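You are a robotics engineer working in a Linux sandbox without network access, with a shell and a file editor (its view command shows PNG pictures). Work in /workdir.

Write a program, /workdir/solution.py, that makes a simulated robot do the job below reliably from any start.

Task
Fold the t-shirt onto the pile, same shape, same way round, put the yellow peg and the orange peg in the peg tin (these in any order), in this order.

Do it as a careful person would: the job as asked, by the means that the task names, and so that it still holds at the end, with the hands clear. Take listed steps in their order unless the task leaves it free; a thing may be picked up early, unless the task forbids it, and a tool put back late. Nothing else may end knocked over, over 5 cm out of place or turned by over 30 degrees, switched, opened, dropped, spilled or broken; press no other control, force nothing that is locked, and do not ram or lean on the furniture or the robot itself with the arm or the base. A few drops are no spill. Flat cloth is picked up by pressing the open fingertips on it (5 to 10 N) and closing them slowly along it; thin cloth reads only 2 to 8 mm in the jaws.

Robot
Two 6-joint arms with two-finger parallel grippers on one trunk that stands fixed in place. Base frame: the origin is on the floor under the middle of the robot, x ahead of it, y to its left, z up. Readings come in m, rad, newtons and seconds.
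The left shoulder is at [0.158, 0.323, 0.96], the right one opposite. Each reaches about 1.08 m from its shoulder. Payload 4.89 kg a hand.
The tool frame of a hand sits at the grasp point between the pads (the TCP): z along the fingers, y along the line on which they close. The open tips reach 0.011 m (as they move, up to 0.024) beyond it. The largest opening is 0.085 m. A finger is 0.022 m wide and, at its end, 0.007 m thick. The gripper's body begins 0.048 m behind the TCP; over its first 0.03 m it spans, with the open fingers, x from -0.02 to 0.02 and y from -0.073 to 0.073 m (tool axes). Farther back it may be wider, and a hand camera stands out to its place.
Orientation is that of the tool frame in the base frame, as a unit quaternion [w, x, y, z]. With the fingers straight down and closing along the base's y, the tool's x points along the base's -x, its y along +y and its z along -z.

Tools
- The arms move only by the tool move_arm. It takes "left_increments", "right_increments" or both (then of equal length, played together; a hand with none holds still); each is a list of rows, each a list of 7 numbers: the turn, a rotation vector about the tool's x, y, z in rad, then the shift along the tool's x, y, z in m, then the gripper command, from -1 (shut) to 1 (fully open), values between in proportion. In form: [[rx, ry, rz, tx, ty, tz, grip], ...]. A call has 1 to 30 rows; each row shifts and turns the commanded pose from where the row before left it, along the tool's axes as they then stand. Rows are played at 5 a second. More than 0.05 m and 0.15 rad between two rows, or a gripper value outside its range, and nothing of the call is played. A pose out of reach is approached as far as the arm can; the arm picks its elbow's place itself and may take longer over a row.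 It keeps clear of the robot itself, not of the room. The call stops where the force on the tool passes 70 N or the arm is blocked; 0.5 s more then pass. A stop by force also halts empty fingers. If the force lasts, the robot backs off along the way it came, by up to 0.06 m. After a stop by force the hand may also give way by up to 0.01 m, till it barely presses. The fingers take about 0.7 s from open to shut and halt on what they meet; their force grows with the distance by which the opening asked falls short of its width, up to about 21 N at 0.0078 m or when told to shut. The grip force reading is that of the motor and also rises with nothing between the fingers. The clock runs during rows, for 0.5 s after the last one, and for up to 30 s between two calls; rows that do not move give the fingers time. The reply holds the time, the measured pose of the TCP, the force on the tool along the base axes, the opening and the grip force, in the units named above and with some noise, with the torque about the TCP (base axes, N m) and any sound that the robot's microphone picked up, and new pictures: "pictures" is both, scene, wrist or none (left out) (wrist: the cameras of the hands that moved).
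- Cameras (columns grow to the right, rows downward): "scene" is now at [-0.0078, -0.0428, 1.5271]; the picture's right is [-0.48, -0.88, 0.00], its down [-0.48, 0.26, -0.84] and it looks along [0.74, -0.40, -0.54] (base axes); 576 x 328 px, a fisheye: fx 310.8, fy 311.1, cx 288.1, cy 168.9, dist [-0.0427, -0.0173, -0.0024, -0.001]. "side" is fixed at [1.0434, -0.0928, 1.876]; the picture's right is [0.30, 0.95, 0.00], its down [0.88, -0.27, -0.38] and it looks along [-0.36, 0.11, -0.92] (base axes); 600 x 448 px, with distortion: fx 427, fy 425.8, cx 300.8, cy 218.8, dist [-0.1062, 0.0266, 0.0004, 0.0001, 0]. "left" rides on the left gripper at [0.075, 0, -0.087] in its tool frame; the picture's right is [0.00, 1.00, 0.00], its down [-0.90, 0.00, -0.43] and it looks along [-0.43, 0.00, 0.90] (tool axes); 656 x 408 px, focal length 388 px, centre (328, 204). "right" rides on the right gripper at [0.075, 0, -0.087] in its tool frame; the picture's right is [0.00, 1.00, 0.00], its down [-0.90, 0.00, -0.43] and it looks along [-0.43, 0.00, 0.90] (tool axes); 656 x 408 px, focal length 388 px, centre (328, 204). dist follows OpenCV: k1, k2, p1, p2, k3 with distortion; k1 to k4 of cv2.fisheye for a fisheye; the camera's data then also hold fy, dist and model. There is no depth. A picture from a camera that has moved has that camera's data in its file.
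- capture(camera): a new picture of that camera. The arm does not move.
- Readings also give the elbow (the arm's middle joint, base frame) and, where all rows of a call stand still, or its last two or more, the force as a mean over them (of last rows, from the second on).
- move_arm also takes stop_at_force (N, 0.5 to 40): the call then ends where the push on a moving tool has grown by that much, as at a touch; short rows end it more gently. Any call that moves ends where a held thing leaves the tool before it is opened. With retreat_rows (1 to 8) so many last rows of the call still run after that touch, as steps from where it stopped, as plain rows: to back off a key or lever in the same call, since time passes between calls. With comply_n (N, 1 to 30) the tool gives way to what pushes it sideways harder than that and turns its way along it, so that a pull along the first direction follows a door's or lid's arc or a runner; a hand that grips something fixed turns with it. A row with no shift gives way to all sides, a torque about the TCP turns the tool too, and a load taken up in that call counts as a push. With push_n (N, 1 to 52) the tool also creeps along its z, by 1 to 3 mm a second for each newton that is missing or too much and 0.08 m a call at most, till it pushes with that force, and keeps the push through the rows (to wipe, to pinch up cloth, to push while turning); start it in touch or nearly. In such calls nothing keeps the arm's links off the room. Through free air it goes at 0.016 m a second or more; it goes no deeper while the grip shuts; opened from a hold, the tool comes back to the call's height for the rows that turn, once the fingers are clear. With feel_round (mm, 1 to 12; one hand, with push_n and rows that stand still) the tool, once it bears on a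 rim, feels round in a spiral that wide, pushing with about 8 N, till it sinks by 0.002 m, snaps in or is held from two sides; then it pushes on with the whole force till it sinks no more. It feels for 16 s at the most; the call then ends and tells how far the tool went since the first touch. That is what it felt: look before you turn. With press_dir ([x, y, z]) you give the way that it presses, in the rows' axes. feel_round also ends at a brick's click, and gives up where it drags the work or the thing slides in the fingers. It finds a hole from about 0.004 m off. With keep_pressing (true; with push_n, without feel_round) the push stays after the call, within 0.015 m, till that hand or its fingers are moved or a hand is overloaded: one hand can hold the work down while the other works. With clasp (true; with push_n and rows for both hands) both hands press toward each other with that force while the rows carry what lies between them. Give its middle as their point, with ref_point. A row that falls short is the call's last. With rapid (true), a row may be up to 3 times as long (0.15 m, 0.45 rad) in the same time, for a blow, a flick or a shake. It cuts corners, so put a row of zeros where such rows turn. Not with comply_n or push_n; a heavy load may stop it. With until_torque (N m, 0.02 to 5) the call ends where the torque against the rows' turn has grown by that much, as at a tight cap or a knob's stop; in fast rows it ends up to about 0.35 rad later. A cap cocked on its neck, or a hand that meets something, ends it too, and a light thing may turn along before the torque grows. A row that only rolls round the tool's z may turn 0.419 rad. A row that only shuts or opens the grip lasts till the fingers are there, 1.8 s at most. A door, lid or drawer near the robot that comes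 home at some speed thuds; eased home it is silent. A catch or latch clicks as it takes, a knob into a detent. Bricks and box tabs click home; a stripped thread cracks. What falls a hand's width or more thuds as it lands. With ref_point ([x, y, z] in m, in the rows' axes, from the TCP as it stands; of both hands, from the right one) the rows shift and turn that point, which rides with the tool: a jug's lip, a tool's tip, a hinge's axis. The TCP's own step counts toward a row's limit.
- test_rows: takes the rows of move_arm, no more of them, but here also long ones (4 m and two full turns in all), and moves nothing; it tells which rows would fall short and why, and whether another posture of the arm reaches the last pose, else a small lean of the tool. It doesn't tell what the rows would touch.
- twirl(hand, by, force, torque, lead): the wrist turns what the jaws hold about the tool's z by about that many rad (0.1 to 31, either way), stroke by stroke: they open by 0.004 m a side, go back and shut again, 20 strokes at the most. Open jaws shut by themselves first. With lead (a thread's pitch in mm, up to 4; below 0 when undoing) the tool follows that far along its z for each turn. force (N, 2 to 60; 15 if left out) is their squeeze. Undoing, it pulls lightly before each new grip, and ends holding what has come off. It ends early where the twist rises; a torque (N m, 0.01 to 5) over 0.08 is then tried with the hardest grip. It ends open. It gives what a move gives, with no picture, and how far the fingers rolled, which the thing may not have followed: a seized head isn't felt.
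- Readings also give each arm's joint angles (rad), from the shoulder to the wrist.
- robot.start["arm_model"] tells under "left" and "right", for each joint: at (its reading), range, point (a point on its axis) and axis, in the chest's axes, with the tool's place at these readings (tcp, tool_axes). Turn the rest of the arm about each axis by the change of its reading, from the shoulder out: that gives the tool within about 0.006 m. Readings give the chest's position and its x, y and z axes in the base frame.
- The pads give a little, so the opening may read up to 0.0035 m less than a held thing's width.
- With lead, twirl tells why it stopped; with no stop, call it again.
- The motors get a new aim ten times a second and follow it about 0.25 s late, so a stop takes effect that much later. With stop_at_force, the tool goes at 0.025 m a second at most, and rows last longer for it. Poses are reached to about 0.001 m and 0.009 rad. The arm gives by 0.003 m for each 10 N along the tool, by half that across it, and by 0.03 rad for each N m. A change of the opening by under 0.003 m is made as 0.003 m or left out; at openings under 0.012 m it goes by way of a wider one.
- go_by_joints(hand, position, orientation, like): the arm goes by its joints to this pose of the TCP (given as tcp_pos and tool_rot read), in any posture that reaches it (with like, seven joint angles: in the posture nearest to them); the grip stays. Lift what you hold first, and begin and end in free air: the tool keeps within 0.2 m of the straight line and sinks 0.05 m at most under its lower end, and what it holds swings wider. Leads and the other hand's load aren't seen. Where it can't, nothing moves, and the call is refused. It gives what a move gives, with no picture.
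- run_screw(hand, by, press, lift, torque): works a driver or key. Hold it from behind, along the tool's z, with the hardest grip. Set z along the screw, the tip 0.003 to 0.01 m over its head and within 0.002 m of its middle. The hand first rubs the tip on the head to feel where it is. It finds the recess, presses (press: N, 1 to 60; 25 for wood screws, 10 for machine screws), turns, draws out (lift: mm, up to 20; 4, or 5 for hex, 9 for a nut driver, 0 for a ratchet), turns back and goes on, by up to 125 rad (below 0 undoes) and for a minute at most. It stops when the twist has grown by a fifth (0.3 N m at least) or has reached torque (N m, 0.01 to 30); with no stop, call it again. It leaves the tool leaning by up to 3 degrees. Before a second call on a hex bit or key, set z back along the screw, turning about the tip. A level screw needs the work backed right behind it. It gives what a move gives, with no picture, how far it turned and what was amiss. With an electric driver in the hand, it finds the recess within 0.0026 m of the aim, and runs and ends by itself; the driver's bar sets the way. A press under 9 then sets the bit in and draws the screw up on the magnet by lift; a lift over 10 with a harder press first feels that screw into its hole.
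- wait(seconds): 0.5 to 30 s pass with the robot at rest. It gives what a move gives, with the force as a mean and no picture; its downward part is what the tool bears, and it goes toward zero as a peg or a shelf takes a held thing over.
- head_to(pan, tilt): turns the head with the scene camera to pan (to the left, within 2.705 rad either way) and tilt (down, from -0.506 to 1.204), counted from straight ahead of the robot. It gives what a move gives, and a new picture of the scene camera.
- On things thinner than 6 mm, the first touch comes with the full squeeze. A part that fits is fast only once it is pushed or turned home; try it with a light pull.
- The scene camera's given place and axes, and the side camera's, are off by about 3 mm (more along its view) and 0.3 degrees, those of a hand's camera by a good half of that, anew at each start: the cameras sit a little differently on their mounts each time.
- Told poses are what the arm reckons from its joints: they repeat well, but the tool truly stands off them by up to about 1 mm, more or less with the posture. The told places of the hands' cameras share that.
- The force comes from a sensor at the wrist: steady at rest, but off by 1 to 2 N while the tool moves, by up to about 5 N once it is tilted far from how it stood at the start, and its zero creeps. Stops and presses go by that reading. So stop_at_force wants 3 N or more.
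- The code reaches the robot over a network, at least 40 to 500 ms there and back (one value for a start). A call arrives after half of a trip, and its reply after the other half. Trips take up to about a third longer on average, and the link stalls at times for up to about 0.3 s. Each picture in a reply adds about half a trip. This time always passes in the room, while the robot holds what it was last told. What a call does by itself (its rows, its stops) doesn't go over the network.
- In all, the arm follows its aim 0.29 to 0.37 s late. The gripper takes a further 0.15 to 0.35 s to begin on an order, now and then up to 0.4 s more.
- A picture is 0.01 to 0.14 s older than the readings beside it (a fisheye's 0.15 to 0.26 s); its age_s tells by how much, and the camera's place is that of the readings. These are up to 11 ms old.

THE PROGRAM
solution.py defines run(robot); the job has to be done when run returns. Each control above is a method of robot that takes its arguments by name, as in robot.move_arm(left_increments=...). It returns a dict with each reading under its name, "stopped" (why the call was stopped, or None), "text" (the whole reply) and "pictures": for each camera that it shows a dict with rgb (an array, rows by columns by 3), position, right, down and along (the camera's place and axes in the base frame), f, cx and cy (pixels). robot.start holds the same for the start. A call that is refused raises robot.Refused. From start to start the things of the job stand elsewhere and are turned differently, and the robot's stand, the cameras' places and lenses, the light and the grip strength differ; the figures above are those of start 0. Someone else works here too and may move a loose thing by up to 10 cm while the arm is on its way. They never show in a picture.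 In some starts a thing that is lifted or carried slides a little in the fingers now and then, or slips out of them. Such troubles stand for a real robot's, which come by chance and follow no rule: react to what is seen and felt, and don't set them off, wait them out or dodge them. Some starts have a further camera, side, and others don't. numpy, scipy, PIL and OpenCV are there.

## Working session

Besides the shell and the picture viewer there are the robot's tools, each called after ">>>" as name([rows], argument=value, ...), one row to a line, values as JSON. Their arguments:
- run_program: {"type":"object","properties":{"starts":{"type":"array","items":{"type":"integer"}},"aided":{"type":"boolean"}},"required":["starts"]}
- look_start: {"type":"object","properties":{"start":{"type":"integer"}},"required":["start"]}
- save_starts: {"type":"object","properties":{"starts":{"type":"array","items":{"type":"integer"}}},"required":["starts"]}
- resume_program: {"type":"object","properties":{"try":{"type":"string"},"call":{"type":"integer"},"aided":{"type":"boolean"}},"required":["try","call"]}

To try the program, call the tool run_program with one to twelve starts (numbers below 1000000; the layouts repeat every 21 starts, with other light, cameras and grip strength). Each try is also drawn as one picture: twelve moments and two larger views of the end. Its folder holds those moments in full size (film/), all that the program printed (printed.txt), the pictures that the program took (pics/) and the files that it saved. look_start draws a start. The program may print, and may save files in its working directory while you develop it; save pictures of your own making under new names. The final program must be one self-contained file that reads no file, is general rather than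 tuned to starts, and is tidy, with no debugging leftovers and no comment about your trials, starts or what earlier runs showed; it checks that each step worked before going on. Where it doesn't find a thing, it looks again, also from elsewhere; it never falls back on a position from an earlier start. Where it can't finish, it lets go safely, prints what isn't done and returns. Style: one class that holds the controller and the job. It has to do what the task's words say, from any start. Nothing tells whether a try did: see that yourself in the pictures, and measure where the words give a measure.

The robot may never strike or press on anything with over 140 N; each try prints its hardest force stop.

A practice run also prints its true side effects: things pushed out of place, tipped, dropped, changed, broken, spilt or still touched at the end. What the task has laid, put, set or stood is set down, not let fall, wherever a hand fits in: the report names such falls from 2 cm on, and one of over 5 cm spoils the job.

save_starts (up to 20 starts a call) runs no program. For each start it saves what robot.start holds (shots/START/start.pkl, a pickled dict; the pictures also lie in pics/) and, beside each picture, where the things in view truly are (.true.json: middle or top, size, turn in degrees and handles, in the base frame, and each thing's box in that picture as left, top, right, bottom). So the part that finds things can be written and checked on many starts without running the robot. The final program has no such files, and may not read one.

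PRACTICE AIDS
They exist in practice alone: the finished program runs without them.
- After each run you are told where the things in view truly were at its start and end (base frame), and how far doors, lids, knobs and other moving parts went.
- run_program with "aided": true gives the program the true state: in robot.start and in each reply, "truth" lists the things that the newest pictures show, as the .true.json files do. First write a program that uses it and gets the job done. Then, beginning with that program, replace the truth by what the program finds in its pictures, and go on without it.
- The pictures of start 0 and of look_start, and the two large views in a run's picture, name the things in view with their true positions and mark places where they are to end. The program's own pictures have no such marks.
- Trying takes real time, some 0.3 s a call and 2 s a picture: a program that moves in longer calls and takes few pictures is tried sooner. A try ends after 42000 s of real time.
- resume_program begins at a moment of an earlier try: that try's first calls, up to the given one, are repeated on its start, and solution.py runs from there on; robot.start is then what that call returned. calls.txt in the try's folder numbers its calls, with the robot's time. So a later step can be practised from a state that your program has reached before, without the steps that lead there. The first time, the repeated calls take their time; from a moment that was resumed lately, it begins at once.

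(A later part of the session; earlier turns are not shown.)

```bash
cd /workdir; cat dev/cloth.py | head -250; cat dev/simrobot.py; nproc
```

```text
import numpy as np, cv2, sys
sys.path.insert(0,'/workdir/dev')
from jit import K, al, V, F, I
from scipy.spatial import Delaunay
HW,LEN=0.15,0.43
def mesh(L=0.0125):
    def line(a,b): a,b=np.array(a),np.array(b); n=max(int(round(np.linalg.norm(b-a)/L)),1); return [a+(b-a)*i/n for i in range(n)]
    N,CT,CB,AP,HC=(0.045,0.),(0.22,0.078),(0.183,0.168),(HW,0.158),(HW,LEN)
    uv=[];side=[];tris=[];ids={};neck=[]
    for sd,depth in((1,0.045),(-1,0.014)):
        n=int(round(np.hypot(0.045,depth)*1.1/L)); arc=[np.array([0.045*np.sin(t),depth*np.cos(t)]) for t in np.arange(n)/n*np.pi/2]
        half=[(p,0) for p in arc]+[(p,1) for p in line(N,CT)]+[(p,int(i==0)) for i,p in enumerate(line(CT,CB))]+[(p,1) for p in line(CB,AP)+line(AP,HC)]+[(p,int(i==0)) for i,p in enumerate(line(HC,(0,LEN)))]
        b=half+[(np.array([0,LEN]),0)]+[(p*[-1,1],k) for p,k in half[:0:-1]]
        poly=(np.array([p for p,k in b])*1000).astype(np.float32)
        rng=np.random.default_rng(sd+1)
        g=[np.array([i*L*0.866,(j+0.5*(i%2))*L])+rng.normal(0,0.08*L,2) for i in range(-30,31) for j in range(50)]
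        pts=b+[(p,0) for p in g if cv2.pointPolygonTest(poly,tuple(p*1000),True)>620*L]
        idx=[]
        for p,k in pts:
            key=tuple(np.round(p,5)+0)
            if k and key in ids: idx.append(ids[key]); continue
            if k: ids[key]=len(uv)
            idx.append(len(uv)); uv.append(p); side.append(0 if k else sd)
        Pn=np.array([p for p,k in pts]); idx=np.array(idx)
        for t in Delaunay(Pn).simplices:
            a=Pn[t[1]]-Pn[t[0]];c=Pn[t[2]]-Pn[t[0]];ar=a[0]*c[1]-a[1]*c[0]
            if abs(ar)>0.1*L*L and cv2.pointPolygonTest(poly,tuple(Pn[t].mean(0)*1000),False)>0: tris.append([*idx[t if ar*sd>0 else t[::-1]],sd])
    return np.array(uv),np.array(side),np.array(tris,np.int32)
@K
def broad(x:V,n:int,T:I,nt:int,cen:V,head:I,nxt:I,out:I,R:float,cap:int):
    for i in range(32768): head[i]=-1
    iv=1.0/R
    for t in range(nt):
        c=(x[T[4*t]]+x[T[4*t+1]]+x[T[4*t+2]])*0.3333333
        cen[t]=c
        k=(int(X(c)*iv)&31)+(int(Y(c)*iv)&31)*32+(int(Z(c)*iv)&31)*1024
        nxt[t]=head[k]
        head[k]=t
    m=0
    for i in range(n):
        p=x[i]
        a=int(X(p)*iv)
        b=int(Y(p)*iv)
        e=int(Z(p)*iv)
        for u in range(a-1,a+2):
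            for v in range(b-1,b+2):
                for w in range(e-1,e+2):
                    t=head[(u&31)+(v&31)*32+(w&31)*1024]
                    while t>=0:
                        d=cen[t]-p
                        if dot(d,d)<R*R and T[4*t]!=i and T[4*t+1]!=i and T[4*t+2]!=i and m<cap:
                            out[2*m]=i
                            out[2*m+1]=t
                            m+=1
                        t=nxt[t]
    return m
@K
def narrow(x:V,T:I,nt:int,tn:V,pr:I,np_:int,ci:I,cv:V,R:float,cap:int):
    for t in range(nt):
        a=x[T[4*t]]
        e=x[T[4*t+1]]-a
        f=x[T[4*t+2]]-a
        nn=cross(e,f)
        q=1.0/(dot(nn,nn)+1e-18)
        tn[4*t]=a
        tn[4*t+1]=cross(f,nn)*q
        tn[4*t+2]=cross(nn,e)*q
        tn[4*t+3]=nn*sqrt(q)
    m=0
    for k in range(np_):
        i=pr[2*k]
        t=pr[2*k+1]*4
        d=x[i]-tn[t]
        v=dot(d,tn[t+1])
        w=dot(d,tn[t+2])
        if min(min(v,w),1.0-v-w)<-0.22: continue
        s=dot(d,tn[t+3])
        if abs(s)>R or m>=cap: continue
        u=max(1.0-v-w,0.0)
        v=max(v,0.0)
        w=max(w,0.0)
        q=1.0/(u+v+w)
        u*=q
        v*=q
        w*=q
        r=x[i]-x[T[t]]*u-x[T[t+1]]*v-x[T[t+2]]*w
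        nn=tn[t+3]
        if s<0.0: nn=-nn
        if q<0.999:
            q=sqrt(dot(r,r))+1e-9
            if q>R: continue
            nn=r/q
        ci[4*m]=i
        ci[4*m+1]=T[t]
        ci[4*m+2]=T[t+1]
        ci[4*m+3]=T[t+2]
        cv[3*m]=vec(u,v,w)
        cv[3*m+1]=nn
        cv[3*m+2]=r
        m+=1
    return m
@K
def forces(x:V,v:V,acc:V,n:int,T:I,nt:int,H:I,hp:F,nh:int,drag:float,visc:float,fric:float,yld:float,quad:float,dt:float):
    for i in range(n): acc[i]=vec(0.0,0.0,-9.81)
    for t in range(nt):
        a=T[4*t]
        b=T[4*t+1]
        c=T[4*t+2]
        nn=cross(x[b]-x[a],x[c]-x[a])
        nn=nn/sqrt(dot(nn,nn)+1e-18)
        s=dot(v[a]+v[b]+v[c],nn)*0.3333
        f=nn*(s*abs(s)*drag)
        acc[a]-=f
        acc[b]-=f
        acc[c]-=f
    for k in range(nh):
        a=H[4*k]
        b=H[4*k+1]
        c=H[4*k+2]
        d=H[4*k+3]
        e=x[b]-x[a]
        p=x[c]-x[a]
        r=x[d]-x[a]
        n1=cross(e,p)
        n2=cross(r,e)
        q1=1.0/(dot(n1,n1)+1e-10)
        q2=1.0/(dot(n2,n2)+1e-10)
        l2=dot(e,e)
        l=sqrt(l2)
        q=sqrt(q1*q2)
        cs=dot(n1,n2)*q
        sn=dot(cross(n2,n1),e)*q/l
        h=sqrt(max(0.5-0.5*cs,0.0))
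        th=2.0*h*(1.0+h*h*(0.14+0.43*h*h))
        if sn<0.0: th=-th
        g1=n1*(q1*l)
        g2=n2*(q2*l)
        t1=dot(p,e)/l2
        t2=dot(r,e)/l2
        rate=dot(g1,v[c]-v[a]*(1.0-t1)-v[b]*t1)+dot(g2,v[d]-v[a]*(1.0-t2)-v[b]*t2)
        z=min(max(hp[2*k+1]+rate*dt,-yld),yld)
        hp[2*k+1]=z
        mo=hp[2*k]*(th*(1.0-quad)+sn*quad+rate*visc+z*fric)
        g1*=mo
        g2*=mo
        acc[c]-=g1
        acc[d]-=g2
        acc[a]+=g1*(1.0-t1)+g2*(1.0-t2)
        acc[b]+=g1*t1+g2*t2
@K
def steps(x:V,v:V,xp:V,acc:V,an:V,n:int,E:I,el:F,ne:int,ci:I,cv:V,nc:int,ai:I,av:V,na:int,bi:I,bv:V,nb:int,ns:int,dt:float,h:float,mu:float,ks:float,kc:float,damp:float):
    for s in range(ns):
        for i in range(n):
            xp[i]=x[i]
            x[i]+=(v[i]*damp+acc[i]*dt)*dt
        for k in range(na):
            a=ai[4*k]
            b=ai[4*k+1]
            c=ai[4*k+2]
            w=av[4*k]
            av[4*k+1]+=av[4*k+2]*dt
            r=av[4*k+1]-x[a]*X(w)-x[b]*Y(w)-x[c]*Z(w)
            if ai[4*k+3]==1: r=av[4*k+3]*max(dot(r,av[4*k+3]),0.0)
            r=r*(0.25/dot(w,w))
            x[a]+=r*X(w)
            x[b]+=r*Y(w)
            x[c]+=r*Z(w)
        for k in range(ne):
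            a=E[2*k]
            b=E[2*k+1]
            d=x[b]-x[a]
            q=1.0-el[k]/sqrt(dot(d,d))
            q=max(q,0.0)*ks+min(q,0.0)*kc+min(q+0.15,0.0)*0.2
            d*=q
            x[a]+=d
            x[b]-=d
        for k in range(nc):
            i=ci[4*k]
            a=ci[4*k+1]
            b=ci[4*k+2]
            c=ci[4*k+3]
            w=cv[3*k]
            r=x[i]-x[a]*X(w)-x[b]*Y(w)-x[c]*Z(w)
            nn=cv[3*k+1]
            q=(h-dot(r,nn))*0.4
            if q>0.0:
                d=cv[3*k+2]-r
                d-=nn*dot(d,nn)
                f=min(mu*q/sqrt(dot(d,d)+1e-20),0.4)
                d=nn*q+d*f
                if f<0.4: cv[3*k+2]=r+d*2.5
                d=d/(1.0+dot(w,w))
                x[i]+=d
                x[a]-=d*X(w)
                x[b]-=d*Y(w)
                x[c]-=d*Z(w)
            else: cv[3*k+2]=r
        for k in range(nb):
            i=bi[2*k]
            nn=bv[4*k]
            bv[4*k+1]+=bv[4*k+2]*dt
            w=bv[4*k+3]
            q=min(dot(bv[4*k+1]-x[i],nn),Y(w))
            j=bi[2*k+1]
            an[j]+=bv[4*k+2]*dt
            if q>0.0:
                d=an[j]-x[i]
                d-=nn*dot(d,nn)
                x[i]+=nn*q+d*min(X(w)*q/sqrt(dot(d,d)+1e-20),1.0)
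            an[j]=x[i]
        for i in range(n): v[i]=(x[i]-xp[i])/dt
@K
def boxes(x:V,n:int,B:V,nbx:int,skip:I,bi:I,bv:V,an:V,R:float):
    m=0
    for b in range(nbx):
        o=B[8*b]
        hs=B[8*b+4]
        w=B[8*b+7]
        for i in range(n):
            d=x[i]-o
            l=vec(dot(d,B[8*b+1]),dot(d,B[8*b+2]),dot(d,B[8*b+3]))
            e=l-min(max(l,-hs),hs)
            q=dot(e,e)
            if q>(R+Z(w))*(R+Z(w)) or (b>=2 and skip[i]==1): continue
            if q<1e-14:
                g=hs-abs(l)
                if X(g)<Y(g) and X(g)<Z(g): e=vec(X(l),0.0,0.0)
                elif Y(g)<Z(g): e=vec(0.0,Y(l),0.0)
                else: e=vec(0.0,0.0,Z(l))
                e=e/sqrt(dot(e,e)+1e-20)
                q=-min(min(X(g),Y(g)),Z(g))
            else:
                q=sqrt(q)
                e=e/q
            nn=B[8*b+1]*X(e)+B[8*b+2]*Y(e)+B[8*b+3]*Z(e)
            bv[4*m]=nn
            bv[4*m+1]=x[i]+nn*(Z(w)-q)
            bv[4*m+2]=B[8*b+5]+cross(B[8*b+6],d)
            bv[4*m+3]=w
            bi[2*m]=i
            bi[2*m+1]=m
            an[m]=x[i]
            m+=1
    return m
@K
def raster(p:V,T:I,nt:int,col:V,W:int,Hh:int,zb:F,out:V,ids:I):
    for t in range(nt):
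        a=p[T[4*t]]
        b=p[T[4*t+1]]
        c=p[T[4*t+2]]
import numpy as np, cv2, pickle, time, sys
sys.path.insert(0,'/workdir/dev')
from cloth import *
from scipy.spatial.transform import Rotation as Rot
HANDS=('left','right'); ZT=0.74
def ext(w): return 0.024-(0.0572-np.sqrt(0.0572**2-(max(w/2-0.005,0))**2))
class Hand:
    def __init__(s,p,R): s.cp,s.cR,s.cw=np.array(p,float),R,0.085; s.p,s.R,s.w=s.cp.copy(),R,0.085; s.p1=s.p.copy(); s.R1=R; s.att=[]; s.mode=None; s.gap=0; s.lift=0; s.cool=0; s.dw=0
class Sim:
    class Refused(Exception): pass
    def __init__(s,edge=0.6,pile=(0.85,-0.45,0),**k):
        s.c=Cloth(**k); s.edge=edge; s.pile=list(pile); s.t=0; R=Rot.from_quat([0,1,0,0]); s.h={'left':Hand((0.55,0.3,1.05),R),'right':Hand((0.55,-0.3,1.05),R)}; s.shots=[]; s.prev=None; s.film=None
    @property
    def start(s): return s.rep()
    def support(s,p):
        d=p[:2]-s.pile[:2]; a=s.pile[2]; l=np.array([d[0]*np.cos(a)+d[1]*np.sin(a),-d[0]*np.sin(a)+d[1]*np.cos(a)])
        return ZT+0.042 if abs(l[0])<0.1145 and abs(l[1])<0.0945 else ZT if p[0]>s.edge else 0
    def under(s,p,top):
        x=s.c.x; T=s.c.T; a,b,c=(x[T[:,k],:2]-p[:2] for k in range(3)); cr=lambda a,b:a[:,0]*b[:,1]-a[:,1]*b[:,0]
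        w=np.c_[cr(b,c),cr(c,a),cr(a,b)]; w/=w.sum(1,keepdims=True)+1e-18; k=np.where(w.min(1)>=0)[0]; z=(x[T[k,:3],2]*w[k]).sum(1); o=np.argsort(z)
        return [(T[k[i],:3],w[k[i]]) for i in o if z[i]<top]
    def grip(s,H):
        R=H.R.as_matrix(); tip=H.p+ext(H.w)*R[:,2]; sup=s.support(tip); hh=s.c.par['h']; x=s.c.x[:,:3]; H.cool-=0.02
        low=tip[2]-0.011*abs(R[2,0])-(H.w/2+0.007)*abs(R[2,1])
        if H.mode is None and H.cool<0 and low<sup+0.035 and H.w>0.02:
            n=max(len(s.under(tip+R[:,1]*g*(H.w/2+0.004),sup+0.07)) for g in(1,-1)); H.lift=max(sup+n*hh+0.003-low,0) if n else 0
            if H.cw<H.w-0.002 and low<sup+0.004+0.0015*n:
                H.mode='closing'; H.att=[]; H.sup=sup; nl=[]
                for g in(1,-1):
                    m=0
                    for dx in(-0.007,0.007):
                        q=tip+R[:,1]*g*(H.w/2+0.0035)+R[:,0]*dx; hits=s.under(q,sup+0.07); m=max(m,len(hits))
                        for i,(t,w) in enumerate(hits): H.att.append([t,w,g,dx,sup+(i+0.5)*hh])
                    nl.append(m)
                l=(x-tip)@R; e=(x[s.c.E[:,0]]+x[s.c.E[:,1]])/2; l=np.r_[l,(e-tip)@R]; ii=np.r_[np.c_[np.arange(s.c.n),np.arange(s.c.n)],s.c.E]
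                d=np.r_[x,e]-tip; fx=np.cross(R[:,1],[0,0,1])
                H.mid=ii[(abs(d@fx)<0.011)&(abs(l[:,1])<H.w/2)&(d[:,2]<0.07)]; H.gap=max(sum(nl),2)*hh*0.9 if len(H.mid) else 0; H.nl=nl
                s.c.skip[:]=0
        elif H.mode!='closing': H.lift*=0.8
        if H.mode=='closing':
            if H.w<=H.gap+0.0005:
                l=(x-tip)@R; k=np.unique(H.mid[H.mid[:,0]==H.mid[:,1]]); k=k[abs(l[k,0])<0.016]
                k=np.union1d(k,[t[np.argmax(w)] for t,w,*_ in H.att if l[t[np.argmax(w)],2]<-0.003]).astype(int)
                H.mode='held' if len(k) else None; H.k=k; H.loc=(x[k]-H.p)@R; H.att=[]; H.w0=H.w
        if H.mode and H.cw>H.gap+0.004 and H.cw>H.w+0.001: H.mode=None; H.gap=0; H.cool=0.8; H.att=[]
    def tick(s):
        """20 ms"""
        c=s.c; rows=[]; B=np.zeros((8,8,4)); hh=c.par['h']; x=c.x[:,:3]; c.skip[:]=0
        def box(k,o,R,hs,mu,r,cap=0.01): B[k,0,:3]=o; B[k,1:4,:3]=R.T; B[k,4,:3]=hs; B[k,7,:3]=mu,cap,r
        box(0,(s.edge+0.5,0,ZT-0.025),np.eye(3),(0.495,1,0.02),c.par['mut'],0.005+hh/2)
        box(1,(*s.pile[:2],ZT+0.011),Rot.from_rotvec([0,0,s.pile[2]]).as_matrix(),(0.1085,0.0885,0.025),0.7,0.006+hh/2)
        for j,H in enumerate(s.h.values()):
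            p0,R0,w0=H.p.copy(),H.R,H.w
            H.p1+=(H.cp-H.p1)*0.18; H.p+=(H.p1-H.p)*0.18; H.R1=H.R1*Rot.from_rotvec((H.R1.inv()*H.cR).as_rotvec()*0.18); H.R=H.R*Rot.from_rotvec((H.R.inv()*H.R1).as_rotvec()*0.18)
            H.w=max(H.w+np.clip((H.cw-H.w)*0.1,-0.0024,0.0024),H.gap)
            s.grip(H); R=H.R.as_matrix(); Ro=R0.as_matrix(); tip=H.p+ext(H.w)*R[:,2]; tip0=p0+ext(w0)*Ro[:,2]
            up=np.array([0,0,H.lift])
            for g in(0,1): box(2+3*j+g,tip0+up+Ro[:,1]*(1-2*g)*(w0/2+0.005)-Ro[:,2]*0.032,Ro,(0.009,0.001,0.028),0.6,0.005,0.0001)
            box(4+3*j,p0+up-Ro[:,2]*0.13,Ro,(0.025,0.04,0.07),0.4,0.01,0.0001)
            if H.mode is None and (H.cool>-0.5 or tip[2]>tip0[2]+1e-4): B[2+3*j:4+3*j,0,2]+=5
            for k in range(2+3*j,5+3*j): B[k,5,:3]=(tip-tip0)/0.02; B[k,6,:3]=(H.R*R0.inv()).as_rotvec()/0.02; B[k,5,:3]+=np.cross(B[k,6,:3],B[k,0,:3]-tip0)
            if H.mode: c.skip[np.linalg.norm(x-tip+R[:,2]*0.008,axis=1)<(0.022+H.w/2)]=1
            if H.mode=='closing':
                for t,w,g,dx,z in H.att:
                    a,b=[q+M[:,1]*g*(ww/2+0.0035)+M[:,0]*dx for q,M,ww in((tip0,Ro,w0),(tip,R,H.w))]; a[2]=b[2]=z+max(tip[2]-H.sup-0.008,0)
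                    cur=w@x[t]; a=cur+np.clip(a-cur,-0.002,0.002); b=a+np.clip(b-a,-0.003,0.003)
                    rows.append(((*t,0),w,a,(b-a)/0.02,(0,0,0)))
                for a,b in H.mid:
                    y=((x[a]+x[b])/2-tip)@R[:,1]; g=1 if y>0 else -1
                    rows.append(((a,b,b,1),(0.5,0.5,0) if a!=b else (1,0,0),tip0+Ro[:,1]*g*w0/2,(tip-tip0+R[:,1]*g*(H.w-w0)/2)/0.02,-g*R[:,1]))
                k=np.unique(H.mid); c.v[k,2]+=0.3*(x[k,2]<H.sup+0.012)
            if H.mode=='held':
                a=p0+H.loc@Ro.T; b=H.p+H.loc@R.T
                for i,k in enumerate(H.k): rows.append(((k,k,k,0),(1,0,0),a[i],(b[i]-a[i])/0.02,(0,0,0)))
        ai=np.array([r[0] for r in rows],np.int32).reshape(-1,4); av=al((max(len(rows),1),4,4))
        if rows: av[:,:,:3]=[r[1:] for r in rows]
        Bf=al((64,4)); Bf[:]=B.reshape(64,4); s.t+=0.02
        if not rows and np.abs(c.v).max()<0.004 and all(np.linalg.norm(x-H.p,axis=1).min()>0.07 for H in s.h.values()) and c.k>20: return
        for _ in range(10): c.step(Bf,ai,av); Bf[::8]+=Bf[5::8]*0.002
    def run(s,T):
        for _ in range(int(round(T/0.02))): s.tick()
    def rep(s):
        c=s.c; x=c.x[:,:3]; r={'time_s':s.t,'stopped':None,'text':'taken','pictures':{}}
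        for h,H in s.h.items():
            q=H.R.as_quat(); r|={h+'_tcp_pos':H.p.tolist(),h+'_tool_rot':[q[3],*q[:3]],h+'_ft_force':[0,0,0],h+'_opening':round(H.w*(0.45 if H.mode else 1),4),h+'_grasp_force':0}
        f=lambda u,v,sd=0:np.round(x[c.find(u,v,sd)],3).tolist()
        r['truth']=[dict(name='sky',own_corners=[f(HW,LEN),f(-HW,LEN),f(-0.22,0.078),f(0.22,0.078)],neck=f(0,0,-1),top_z=round(x[:,2].max(),3))]
        return r
    def move_arm(s,**k):
        rows={h:k[h+'_increments'] for h in HANDS if k.get(h+'_increments')}
        for i in range(len(next(iter(rows.values())))):
            st={h:(s.h[h].cp.copy(),s.h[h].cR,s.h[h].cw) for h in rows}
            for j in range(1,11):
                for h in rows:
                    r=np.array(rows[h][i]); p,R,w=st[h]; H=s.h[h]; H.cp=p+R.apply(r[3:6])*j/10; H.cR=R*Rot.from_rotvec(r[:3]*j/10); H.cw=w+((r[6]+1)*0.0425-w)*j/10
                s.tick()
        s.run(0.7); return s.rep()
    def wait(s,seconds): s.run(seconds); return s.rep()
    def head_to(s,**k): return s.rep()
    def capture(s,camera): r=s.rep(); r['pictures'][camera]=None; return r
    def shot(s,tag='',kind='top',c=None,size=0.52,n=360):
        x=s.c.x[:,:3]; c=(x.min(0)+x.max(0))/2 if c is None else np.array(c); k=n/size
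        A={'top':[[0,-1,0],[-1,0,0],[0,0,-1]],'front':[[0,-1,0],[-0.45,0,-0.893],[0.893,0,-0.45]],'side':[[1,0,0],[0,-0.3,-0.954],[0,0.954,-0.3]],'below':[[0,1,0],[-1,0,0],[0,0,1]]}[kind]; A=np.array(A,float)
        pj=lambda p:(np.asarray(p)-c)@A.T*[k,k,1]+[n/2,n/2,2]; pt=lambda p:tuple(int(v) for v in pj(p)[:2])
        im,m,z,_=s.c.draw(pj,n,n,A[2]); bg=np.full((n,n,3),40,np.uint8)
        cv2.fillPoly(bg,[np.array([pt(p) for p in((s.edge,-1,ZT),(s.edge,1,ZT),(2,1,ZT),(2,-1,ZT))])],(70,100,125))
        a=s.pile[2]; f=np.array([np.cos(a),np.sin(a),0]); l=np.array([-f[1],f[0],0]); pl=np.array([pt(np.array([*s.pile[:2],ZT+0.042])+i*0.1145*f+j*0.0945*l) for i,j in((1,1),(1,-1),(-1,-1),(-1,1))]); cv2.fillPoly(bg,[pl],(50,50,150))
        im=np.where(m[...,None],im,bg)
        if kind=='top':
            cv2.polylines(im,[pl],True,(50,50,220),1)
            for u in np.arange(0.4,1.3,0.05):
                for v in np.arange(-0.7,0.5,0.05): cv2.circle(im,pt((u,v,ZT)),0,(255,255,255))
                if round(u*20)%2==0: cv2.putText(im,f'{u:.1f}',(0,pt((u,0,ZT))[1]+4),0,0.35,(255,255,255))
        for H in s.h.values():
            R=H.R.as_matrix(); tip=H.p+ext(H.w)*R[:,2]
            for g in(1,-1): q=tip+R[:,1]*g*(H.w/2+0.003); cv2.line(im,pt(q),pt(q-R[:,2]*0.06),(0,0,0) if not H.mode else (0,140,0),2)
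        cv2.putText(im,f'{tag} z{x[:,2].max()-ZT:.3f}',(25,12),0,0.42,(0,255,0)); s.shots.append(im); return im
    def save(s,f): pickle.dump((s.c.x.copy(),s.c.v.copy(),s.c.hp.copy(),s.h,s.t,s.pile),open(f,'wb'))
    def load(s,f): x,v,hp,s.h,s.t,s.pile=pickle.load(open(f,'rb')); s.c.x[:]=x; s.c.v[:]=v; s.c.hp[:,1]=hp[:,1]; s.c.xb=None
2
```

```bash
cd /workdir; for d in runs/011_*; do echo $d; grep -a -E ">> waist" $d/printed.txt | cut -c1-260; grep -a -E ">> print" $d/printed.txt | head -1 | cut -c1-260; done; sed -n 250,330p dev/cloth.py; cat dev/world.py; cat dev/arms.py
```

```text
runs/011_start13
[81 177.5|2118] >> waist None true 0.053+0.074j -0 corners 0.263-0.017j 0.189+0.254j -0.010+0.232j -0.013-0.045j neck -0.012+0.020j top 0.773
[89 199.4|2641] >> waist (array([ 0.044+0.333j,  0.049+0.078j, -0.059-0.004j]), np.float64(0.2545921678294183)) true 0.056+0.206j -0 corners 0.248+0.089j 0.240+0.356j 0.012+0.389j -0.003+0.035j neck 0.010+0.207j top 0.761
[95 220.7|3267] >> print -0.028 own (70+101j z2) (74-112j z-44) (29-124j z-129) (28+137j z5) neck (118-31j z40) out (49+154j z23) (-108+128j z33) (-103-119j z-37) (98-120j z21) top 0.061
runs/011_start15
[80 152.8|1697] >> waist (array([ 0.084+0.247j,  0.092-0.01j , -0.072-0.002j]), np.float64(0.2574550505840273)) true 0.082+0.121j 0 corners 0.288-0.026j 0.289+0.254j 0.001+0.333j 0.004-0.069j neck 0.001+0.129j top 0.767
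[86 172.1|2329] >> print -0.027 own (71+95j z2) (93-114j z-39) (12-126j z-131) (37+131j z1) neck (107-39j z43) out (44+160j z19) (-111+124j z21) (-106-128j z-32) (121-91j z48) top 0.060
runs/011_start18
[56 110.9|1360] >> waist (array([ 0.086+0.143j,  0.094-0.103j, -0.073+0.j   ]), np.float64(0.24578905077860608)) true 0.082+0.021j -0 corners 0.294-0.098j 0.287+0.169j 0.025+0.186j -0.010-0.170j neck -0.001+0.022j top 0.757
[70 148.9|2359] >> waist (array([ 0.088+0.103j,  0.05 -0.066j, -0.011-0.032j]), np.float64(0.17317503912893065)) true 0.102+0.017j -0 corners 0.210-0.084j 0.280+0.102j -0.007+0.166j 0.100-0.092j neck -0.024-0.061j top 0.774
[78 168.2|2880] >> waist (array([ 0.069+0.088j,  0.089-0.073j, -0.005-0.023j]), np.float64(0.16177607361015078)) true 0.116+0.009j -0 corners 0.245-0.066j 0.270+0.103j 0.004+0.146j 0.135-0.050j neck -0.024-0.087j top 0.775
runs/011_start2
[67 122.1|1427] >> waist (array([ 0.087+0.161j,  0.089-0.089j, -0.078-0.003j]), np.float64(0.25006524628693855)) true 0.075+0.038j -0 corners 0.286-0.088j 0.287+0.170j -0.000+0.217j -0.019-0.162j neck -0.002+0.048j top 0.76
[73 149.6|2214] >> print -0.032 own (71+101j z2) (86-121j z-19) (15-140j z-127) (49+143j z6) neck (127-47j z30) out (51+154j z17) (-96+113j z19) (-108-130j z-18) (105-122j z15) top 0.066
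runs/011_start32
[60 115.1|1798] >> waist (array([ 0.083+0.183j,  0.089-0.044j, -0.077+0.014j]), np.float64(0.22617808253737554)) true 0.076+0.077j 0 corners 0.276-0.027j 0.272+0.189j -0.006+0.206j -0.030-0.092j neck 0.001+0.090j top 0.771
[68 134.1|2262] >> waist (array([ 0.071+0.17j ,  0.071-0.045j, -0.073+0.018j]), np.float64(0.21550000000000022)) true 0.067+0.070j 0 corners 0.263-0.028j 0.244+0.127j 0.007+0.135j -0.022-0.108j neck -0.000+0.086j top 0.763
[74 159.5|3054] >> print -0.023 own (70+103j z3) (70-121j z-10) (85-118j z11) (5+153j z1) neck (128-11j z44) out (77+121j z7) (-113+128j z39) (-102-131j z33) (85-148j z-9) top 0.066
runs/011_start33
[63 120.4|1557] >> waist (array([ 0.084+0.156j,  0.086-0.088j, -0.075-0.003j]), np.float64(0.24394889078716855)) true 0.070+0.030j -0 corners 0.275-0.079j 0.279+0.167j 0.004+0.215j -0.016-0.170j neck -0.011+0.037j top 0.764
[69 145.1|2312] >> print -0.027 own (84+95j z22) (80-126j z-23) (31-147j z-115) (31+120j z1) neck (129-32j z39) out (54+152j z29) (-104+114j z36) (-93-143j z-24) (112-114j z24) top 0.071
runs/011_start34
[81 156.3|1492] >> waist None true 0.062+0.088j -0 corners 0.284-0.007j 0.196+0.274j 0.014+0.229j -0.006-0.050j neck 0.007+0.012j top 0.766
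[89 175.3|1885] >> waist (array([ 0.092+0.322j,  0.075+0.069j, -0.07 -0.j   ]), np.float64(0.25393864813598366)) true 0.082+0.202j -0 corners 0.293+0.059j 0.286+0.311j 0.004+0.390j 0.007+0.033j neck 0.004+0.210j top 0.769
[137 279.7|4801] >> waist (array([0.076+0.29j , 0.104+0.101j, 0.05 +0.041j]), np.float64(0.1903291480010417)) true 0.091+0.205j -0 corners -0.029+0.201j -0.017+0.137j 0.308+0.092j 0.000+0.298j neck 0.217+0.270j top 0.769
runs/011_start36
[92 166.4|1486] >> waist (array([ 0.079+0.238j,  0.085-0.015j, -0.071+0.007j]), np.float64(0.25315678305850736)) true 0.076+0.114j 0 corners 0.283-0.019j 0.282+0.243j 0.012+0.299j -0.010-0.099j neck 0.004+0.121j top 0.761
[98 189.9|2243] >> print -0.019 own (66+111j z2) (82-112j z-30) (19-118j z-123) (40+161j z4) neck (118-33j z43) out (33+172j z1) (-113+122j z11) (-108-125j z-31) (91-117j z26) top 0.060
runs/011_start38
[56 105.1|1272] >> waist (array([ 0.089+0.217j,  0.091-0.026j, -0.075+0.007j]), np.float64(0.24256230915565494)) true 0.083+0.101j -0 corners 0.285-0.006j 0.292+0.243j 0.014+0.245j 0.003-0.070j neck -0.002+0.111j top 0.763
[62 129.7|1980] >> print -0.019 own (76+93j z2) (86-122j z-37) (23-125j z-122) (30+130j z8) neck (116-27j z41) out (46+163j z12) (-111+124j z17) (-108-110j z-35) (89-122j z20) top 0.065
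runs/011_start5
[64 142.9|1492] >> waist (array([ 0.063+0.251j,  0.097-0.009j, -0.074+0.002j]), np.float64(0.26189293015066134)) true 0.070+0.120j 1 corners 0.290+0.017j 0.264+0.275j -0.015+0.334j -0.026-0.088j neck -0.012+0.107j top 0.759
[70 170.2|2355] >> print -0.020 own (59+94j z2) (92-131j z-13) (8-141j z-114) (21+161j z4) neck (114-35j z42) out (37+165j z17) (-112+120j z6) (-103-143j z-17) (92-131j z-13) top 0.060
runs/011_start6
[77 155.8|1560] >> waist (array([ 0.079+0.253j,  0.082+0.005j, -0.074-0.004j]), np.float64(0.2470956638512923)) true 0.073+0.130j 0 corners 0.280-0.003j 0.286+0.251j -0.012+0.352j 0.003-0.042j neck -0.003+0.141j top 0.759
[83 177.0|2202] >> print -0.031 own (71+97j z2) (87-118j z-39) (-3-129j z-131) (56+122j z1) neck (116-49j z44) out (51+153j z10) (-108+105j z24) (-111-132j z-28) (118-97j z42) top 0.065
runs/011_start7
[78 139.8|1433] >> waist (array([ 0.04 +0.15j ,  0.103-0.106j, -0.073+0.004j]), np.float64(0.2637733276831244)) true 0.070+0.020j -0 corners 0.291-0.053j 0.248+0.187j 0.002+0.208j -0.016-0.187j neck -0.010-0.015j top 0.763
[84 164.3|2235] >> print -0.019 own (63+102j z2) (94-133j z-15) (17-145j z-109) (32+142j z1) neck (112-25j z44) out (36+172j z11) (-113+127j z11) (-103-137j z-18) (94-133j z-15) top 0.058
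        c=p[T[4*t+2]]
        ar=Z(cross(b-a,c-a))
        if abs(ar)<1e-9 or min(min(Z(a),Z(b)),Z(c))<0.01: continue
        lo=max(min(min(a,b),c),0.0)
        hi=min(max(max(a,b),c),vec(W-1,Hh-1,0.0))
        for y in range(int(Y(lo)),int(Y(hi))+1):
            for x in range(int(X(lo)),int(X(hi))+1):
                q=vec(x,y,0.0)
                u=Z(cross(b-q,c-q))/ar
                v=Z(cross(c-q,a-q))/ar
                w=1.0-u-v
                if min(min(u,v),w)>=0.0:
                    z=Z(a*u+b*v+c*w)
                    if z<zb[y*W+x]:
                        zb[y*W+x]=z
                        out[y*W+x]=col[T[4*t]]*u+col[T[4*t+1]]*v+col[T[4*t+2]]*w
                        ids[y*W+x]=t
class Cloth:
    def __init__(s,ell=0.010,mu=0.8,mut=0.6,h=0.002,drag=0.3,fric=0.5,quad=0.,seam=0.0,ks=0.4,kc=0.005,L=0.0125):
        s.uv,s.side,s.T=mesh(L); s.n=n=len(s.uv); s.par=dict(mu=mu,mut=mut,h=h,drag=drag,fric=fric,quad=quad,ks=ks,kc=kc); s.L=L
        ed={}
        for t in s.T:
            for k in range(3): ed.setdefault((min(t[k],t[(k+1)%3]),max(t[k],t[(k+1)%3])),[]).append((t[k],t[(k+1)%3],t[(k+2)%3],t[3]))
        E=np.array(list(ed),np.int32); s.E=np.ascontiguousarray(E[np.random.default_rng(0).permutation(len(E))]); s.el=np.linalg.norm(s.uv[s.E[:,0]]-s.uv[s.E[:,1]],axis=1)
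        ar=lambda a,b,c:abs(np.linalg.det([s.uv[b]-s.uv[a],s.uv[c]-s.uv[a]]))/2
        s.area=sum(ar(*t[:3]) for t in s.T); H=[];hp=[]
        for v in ed.values():
            if len(v)<2 or v[0][3]!=v[1][3] and not seam: continue
            a,b,c,_=v[0]; d=v[1][2]; H.append((a,b,c,d))
            hp.append((9.81*ell**3*n/s.area*np.sum((s.uv[a]-s.uv[b])**2)/(ar(a,b,c)+ar(a,b,d))*(1 if v[0][3]==v[1][3] else seam),0))
        s.H=np.array(H,np.int32); s.hp=np.array(hp); s.x,s.v,s.xp,s.acc=(al((n,4)) for _ in range(4)); nt=len(s.T)
        s.cen=al((nt,4)); s.tn=al((4*nt,4)); s.head=np.zeros(32768,np.int32); s.nxt=np.zeros(nt,np.int32); s.pr=np.zeros(2*500000,np.int32)
        s.ci=np.zeros(4*80000,np.int32); s.cv=al((3*80000,4)); s.bi=np.zeros(2*10*n,np.int32); s.bv=al((40*n,4)); s.an=al((10*n,4)); s.skip=np.zeros(n,np.int32); s.xb=None; s.k=0
    def find(s,u,v,side=0): return int(np.argmin(np.linalg.norm(s.uv-[u,v],axis=1)+(s.side*side<0)))
    def flat(s,xy,a,up,z=0.7413):
        """collar top at xy, collar pointing along a; up=1: front up"""
        f=np.array([np.cos(a),np.sin(a)]); l=np.array([-f[1],f[0]])
        s.x[:,:2]=xy-s.uv[:,1:]*f+s.uv[:,:1]*l*up; s.x[:,2]=z+s.par['h']*(0.5+0.5*s.side*up); s.v[:]=0; s.xb=None
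    def step(s,B,ai,av,dt=0.002,ns=8):
        p=s.par; nt=len(s.T); R=p['h']+0.002
        if s.xb is None or s.k%16==0 or s.k%2==0 and np.abs(s.x-s.xb).max()>0.006:
            s.np=broad(s.x,s.n,s.T,nt,s.cen,s.head,s.nxt,s.pr,s.L*0.72+0.006,500000); s.xb=s.x.copy()
        s.k+=1
        s.nc=narrow(s.x,s.T,nt,s.tn,s.pr,s.np,s.ci,s.cv,R,80000); nb=boxes(s.x,s.n,B,len(B)//8,s.skip,s.bi,s.bv,s.an,0.004)
        for _ in range(2):
            forces(s.x,s.v,s.acc,s.n,s.T,nt,s.H,s.hp,len(s.H),p['drag']*0.6/0.15/6,0.001,p['fric'],0.15,p['quad'],dt/2)
            steps(s.x,s.v,s.xp,s.acc,s.an,s.n,s.E,s.el,len(s.E),s.ci,s.cv,s.nc,ai,av,len(ai),s.bi,s.bv,nb,ns//2,dt/ns,p['h'],p['mu'],p['ks'],p['kc'],1-0.5*dt/ns)
    def draw(s,proj,W,Hh,look):
        x=s.x[:,:3]; T=s.T; fn=np.cross(x[T[:,1]]-x[T[:,0]],x[T[:,2]]-x[T[:,0]]); fn/=np.linalg.norm(fn,axis=1,keepdims=True)+1e-12
        vn=np.zeros((s.n,3)); f2=fn*np.sign(fn@-np.array(look))[:,None]
        for k in range(3): np.add.at(vn,T[:,k],f2)
        vn/=np.linalg.norm(vn,axis=1,keepdims=True)+1e-12
        li=-np.array(look)+[0.35,0.45,0.3]; li/=np.linalg.norm(li); col=al((s.n,4)); col[:,:2]=s.uv; col[:,2]=0.35+0.65*np.clip(vn@li,0,1)
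        p=al((s.n,4)); p[:,:3]=proj(x); zb=np.full(W*Hh,1e3); out=al((W*Hh,4)); ids=np.full(W*Hh,-1,np.int32)
        raster(p,T,len(T),col,W,Hh,zb,out,ids); out=out.reshape(Hh,W,4); ids=ids.reshape(Hh,W); zb=zb.reshape(Hh,W)
        front=T[ids,3]>0; im=np.where(front[...,None],[235,180,110.],[190,170,140.]); u,v=out[...,0],out[...,1]
        im[front&(np.hypot(u,v-0.15)<0.02)]=(60,200,240); im[np.hypot(u/0.058,v/np.where(front,0.058,0.027))<1]=(200,90,160); im[v>LEN-0.01]=(120,190,130); im[(abs(u)>HW+0.003)]*=[0.9,0.9,1.25]
        im=im*out[...,2:3]; z=np.where(ids>=0,zb,zb[ids>=0].max()+0.01 if (ids>=0).any() else 1); im*=np.clip(1-60*np.maximum(z-cv2.GaussianBlur(z,(0,0),2.5),0),0.5,1)[...,None]
        return np.clip(im,0,255).astype(np.uint8),ids>=0,zb,ids
import sys,json,glob,pickle; sys.path[:0]=['/workdir/src','/workdir/dev']
from simrobot import *; from sheet import sheet
import main as M
EDGE={**dict.fromkeys((1,2,10,12,14,18,19,20),.6),**dict.fromkeys((7,8,11,16),.65),**dict.fromkeys((0,3,4,5,6,15,17),.7),13:.75}
PILEY={0:-.62,1:-.56,2:-.59,3:-.43,4:-.47,5:-.48,6:-.55,7:-.55,8:-.56,10:-.46,11:-.48,12:-.46,13:-.48,14:-.42,15:-.58,16:-.6,17:-.4,18:-.5,19:-.6,20:-.61}
u=lambda a:np.exp(1j*a); CO=np.array([1+1j,-1+1j,-1-1j,1-1j]); box=lambda c,a,l,w:c+(CO.real*l+1j*CO.imag*w)/2*u(a)
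WOOD=np.array([150,120,80.]); col=lambda a,b,l=0:WOOD*np.exp(np.array([a,0,b])+l)
class World(Sim):
    def __init__(s,n,pa=0,cloth=True,**k):
        s.d=pickle.load(open(f'/workdir/shots/{n}/start.pkl','rb')); e=s.edge0=EDGE[n]; super().__init__(edge=e,pile=(e+0.22,PILEY[n],np.radians(pa)),**k)
        T={}
        for f in glob.glob(f'/workdir/shots/{n}/pics/*.true.json'):
            for t in json.load(open(f))['things']: T[t['name']]=t
        g=lambda k:[complex(*T[k].get('centre',T[k].get('top'))[:2]),np.radians(T[k].get('yaw',0))]
        s.o={'tin':g('peg tin'),'yellow':g('yellow peg'),'orange':g('orange peg')}; s.heap=g('sky blue t-shirt')[0]; s.ends=(s.heap.imag-0.61,s.heap.imag+0.79); s.held={}; s.cloth=False; s.pan=0; s.pics=[]; s.tc=0; s.c.flat((3,3),0,1)
    @property
    def start(s): return {**s.d,**s.rep()}
    def tick(s):
        if s.cloth:
            near=min(np.linalg.norm(s.c.x[:,:3]-H.p,axis=1).min() for H in s.h.values())<0.07 or np.abs(s.c.v).max()>0.01; s.tc+=0.02*near
            super().tick()
        else:
            s.t+=0.02
            for H in s.h.values(): H.p=H.p+(H.cp-H.p)*0.2; H.p1=H.p.copy(); H.R=H.R1=H.cR; H.w+=np.clip(H.cw-H.w,-.003,.003)
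        for h,H in s.h.items():
            R=H.R.as_matrix(); tip=H.p+ext(H.w)*R[:,2]; z=tip[2]-ZT; c=complex(*tip[:2]); y=complex(*R[:2,1]); ya=np.angle(y)
            if h in s.held:
                k,dp,da=s.held[h]; s.o[k]=[c+dp*u(ya),ya+da]
                if H.cw>0.02: del s.held[h]
            elif H.cw<H.w+1e-4 and H.cw<0.016 and H.w<0.02 and z<0.03:
                for k,(p,a) in s.o.items():
                    l=(c-p)/u(a)
                    if (abs(max(abs(l.real)-.07,abs(l.imag)-.045))<.012) if k=='tin' else abs(l.real)<.03 and abs(l.imag)<.018: s.held[h]=(k,(p-c)/u(ya),a-ya if k=='tin' else np.pi/2)
            if z<0.02 and H.w>0.05:
                for _ in range(30):
                    pc=complex(*s.pile[:2]); moved=0
                    for g in(1,-1):
                        f=c+g*y*(H.w/2+0.0035); l=(f-pc)/u(s.pile[2]); dx,dy=0.1255-abs(l.real),0.1055-abs(l.imag)
                        if min(dx,dy)>1e-4:
                            n=-np.sign(l.real) if dx<dy else -1j*np.sign(l.imag); d=min(dx,dy)*n
                            key=(h,g); an=getattr(s,'an',{}); s.an=an; an.setdefault(key,l); tg=((l-an[key])/n).imag; tg=np.clip(tg,-0.5*abs(d),0.5*abs(d)); d=(d+1j*n*tg)*0.3
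                            m=(np.conj(l)*d).imag/0.1**2; q=d*u(s.pile[2]); s.pile[0]+=q.real; s.pile[1]+=q.imag; s.pile[2]+=m; moved=1
                            if s.cloth and s.c.x[:,2].min()>ZT+0.02:
                                x=s.c.x[:,0]+1j*s.c.x[:,1]; x=(x-pc)*u(m)+pc+q; s.c.x[:,0]=x.real; s.c.x[:,1]=x.imag
                            pc=complex(*s.pile[:2])
                    if not moved: break
                s.an={(h,g):(c+g*y*(H.w/2+0.0035)-pc)/u(s.pile[2]) for g in(1,-1)}
    def rep(s):
        r=super().rep()
        for h in s.held: r[h+'_opening']=0.0029 if s.held[h][0]=='tin' else 0.0156
        return r
    def move_arm(s,**k):
        for h in HANDS:
            for r in k.get(h+'_increments',[]):
                f=3 if k.get('rapid') else 1; assert np.linalg.norm(r[:3])<=0.15*f and np.linalg.norm(r[3:6])<=0.05*f,r
        r=super().move_arm(**k)
        if k.get('stop_at_force'):
            for h in HANDS:
                H=s.h[h]; tip=H.p+ext(H.w)*H.R.as_matrix()[:,2]; d=s.support(tip)-tip[2]
                if h+'_increments' in k and d>0:
                    for p in(H.p,H.p1,H.cp): p[2]+=d
                    r=s.rep(); r['stopped']='force'
        return r
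    def head_to(s,pan,tilt): s.pan,s.tilt=pan,tilt; s.t+=1; return s.capture('scene')
    def capture(s,camera):
        if camera=='scene':
            c=dict(s.d['pictures']['scene']); p,t=s.pan,s.tilt; c['along']=np.array([np.cos(p)*np.cos(t),np.sin(p)*np.cos(t),-np.sin(t)]); c['right']=np.array([np.sin(p),-np.cos(p),0]); c['down']=np.cross(c['along'],c['right']); W,Hh=576,328
        else:
            H=s.h[camera]; R=H.R.as_matrix(); c=dict(position=H.p+R@[0.075,0,-0.087],right=R[:,1],down=R@[-0.903,0,-0.43],along=R@[-0.43,0,0.903],f=388,cx=328,cy=204); W,Hh=656,408
        from cam import ray
        d=ray(c,np.dstack(np.meshgrid(np.arange(W),np.arange(Hh)))).reshape(Hh,W,3); P=c['position']+d*((ZT-c['position'][2])/np.minimum(d[...,2:],-1e-3))
        on=(P[...,0]>s.edge0-(0.016 if camera=='scene' else 0))&(P[...,0]<s.edge0+0.75)&(P[...,1]>s.ends[0])&(P[...,1]<s.ends[1]); im=np.where(on[...,None],WOOD,col(0.4,0.15,-0.8)).astype(np.uint8)
        pj=lambda p:np.stack(M.LaundryRobot.project(c,p),-1)
        def prism(q,z0,z1,cl):
            p=np.array([[v.real,v.imag,ZT+z] for v in q for z in(z0,z1)])
            if ((p-c['position'])@c['along']).min()>0.03: cv2.fillConvexPoly(im,cv2.convexHull((pj(p)*16).astype(np.int32)),cl.tolist(),cv2.LINE_AA,4)
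        pc=complex(*s.pile[:2]); prism(box(pc,s.pile[2],.229,.189),0,.021,col(-.22,.38)); prism(box(pc,s.pile[2],.229,.189),.021,.042,col(.45,.28,-.5)); prism(box(pc+.108*u(s.pile[2]),s.pile[2],.015,.08),.042,.042,WOOD)
        prism(box(*s.o['tin'],.14,.09),.02,.04,col(-.62,0,-.2)); prism(box(*s.o['yellow'],.074,.017),0,.016,col(0,-.6)); prism(box(*s.o['orange'],.074,.017),0,.016,col(.35,-.35,-.3))
        if s.heap is not None: prism(s.heap+np.array([0.14j,-0.09+0.05j,-0.07-0.08j,0.08-0.11j,0.08+0.06j]),0,0.01,col(-.55,.57))
        if s.cloth:
            ci,m,z,ids=s.c.draw(lambda x:np.c_[pj(x),(x-c['position'])@c['along']],W,Hh,c['along']); sh=ci.max(2,keepdims=True)/235.*0.5+0.55
            sun=(ci[...,2]>1.5*ci[...,0].astype(float))&(ci[...,1]>1.5*ci[...,0].astype(float)); im=np.where(m[...,None],np.where(sun[...,None],col(0,-.5),col(-.55,.57))*sh,im).clip(0,255).astype(np.uint8)
        c['rgb']=im; c.pop('tints',None); r=s.rep(); r['pictures']={camera:c}; s.pics.append(im[...,::-1]); return r
import sys,pickle; sys.path[:0]=['/workdir/src','/workdir/dev']
import numpy as np
from main import *
def chain(L,hand,pose):
    """points of the arm: tip, tcp.., wrist3, wrist2, wrist1, elbow ; and joint6"""
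    tcp,ax=L.tool_frame(pose); sh=np.add(L.robot.start['arm_model'][hand]['point'][0],L.robot.start['chest position']); z=ax[:,2]
    w3=tcp-0.242*z; w=w3-sh; pan=np.arctan2(w[1],w[0])+SIDE[hand]*np.arcsin(min(0.134/np.hypot(*w[:2]),1)); ac=np.array([-np.sin(pan),np.cos(pan),0]); fw=np.array([np.cos(pan),np.sin(pan),0])
    link=np.cross(z,ac); link/=np.linalg.norm(link); w2=w3-0.1*link; w1=w2+SIDE[hand]*0.134*ac; d=w1-sh; r,h=d@fw,d[2]; D=min(np.hypot(r,h),0.8165)
    a=np.arctan2(h,r)+np.arccos((0.425**2+D*D-0.392**2)/(2*0.425*D)); el=sh+0.425*(np.cos(a)*fw+[0,0,np.sin(a)])
    q6=np.arctan2(-link@ax[:,1],-link@ax[:,0]); cam=tcp+ax@[0.075,0,-0.087]
    return {'grip':(tcp-0.06*z,tcp-0.14*z,0.045),'w3':(tcp-0.14*z,w3-0.02*z,0.045),'w2':(w3,w2-0.02*link,0.045),'w1':(w2,w1+SIDE[hand]*0.02*ac,0.05),'fore':(w1,el,0.045),'cam':(cam,cam-0.02*z,0.025)},q6
def clearance(L,poses):
    A,B=(chain(L,h,poses[h])[0] for h in HANDS); t=np.linspace(0,1,14)[:,None]; best=(9,)
    for a,(p,q,r) in A.items():
        for b,(u,v,s) in B.items():
            d=np.linalg.norm((p+(q-p)*t)[:,None]-(u+(v-u)*t)[None],axis=2).min()-r-s; best=min(best,(d,a,b))
    return best
def rob(n,edge):
    class R: start=pickle.load(open(f'/workdir/shots/{n}/start.pkl','rb'))
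    L=LaundryRobot(R); L.origin=complex(edge); return L
if __name__=='__main__':
    for n,edge,l,r,z,lean,yaw,tag in ((21,.701,-0.044-0.086j,0.210-0.065j,.061,30,-84.8,'ok'),(21,.701,-0.047-0.064j,0.207-0.041j,.105,30,-84.8,'STOP'),(27,.716,-0.032-0.057j,0.223-0.060j,.062,30,-90,'ok'),(27,.716,-0.032-0.052j,0.224-0.057j,.07,30,-90,'STOP'),
        (34,.741,-0.021-0.214j,0.211-0.215j,.307,0,-90,'ok'),(34,.741,-0.022-0.174j,0.210-0.178j,.2,12,-90,'STOP'),(26,.697,-0.031-0.031j,0.222-0.048j,.133,30,-93.5,'ok')):
        L=rob(n,edge); P={h:L.in_reach(h,Pose(at,z,yaw*DEG+np.pi/2,lean*DEG*L.unit(yaw*DEG),0.03)) for h,at in (('left',l),('right',r))}
        print(n,tag,clearance(L,P),[f'{abs(p.lean)/DEG:.0f}' for p in P.values()])
```

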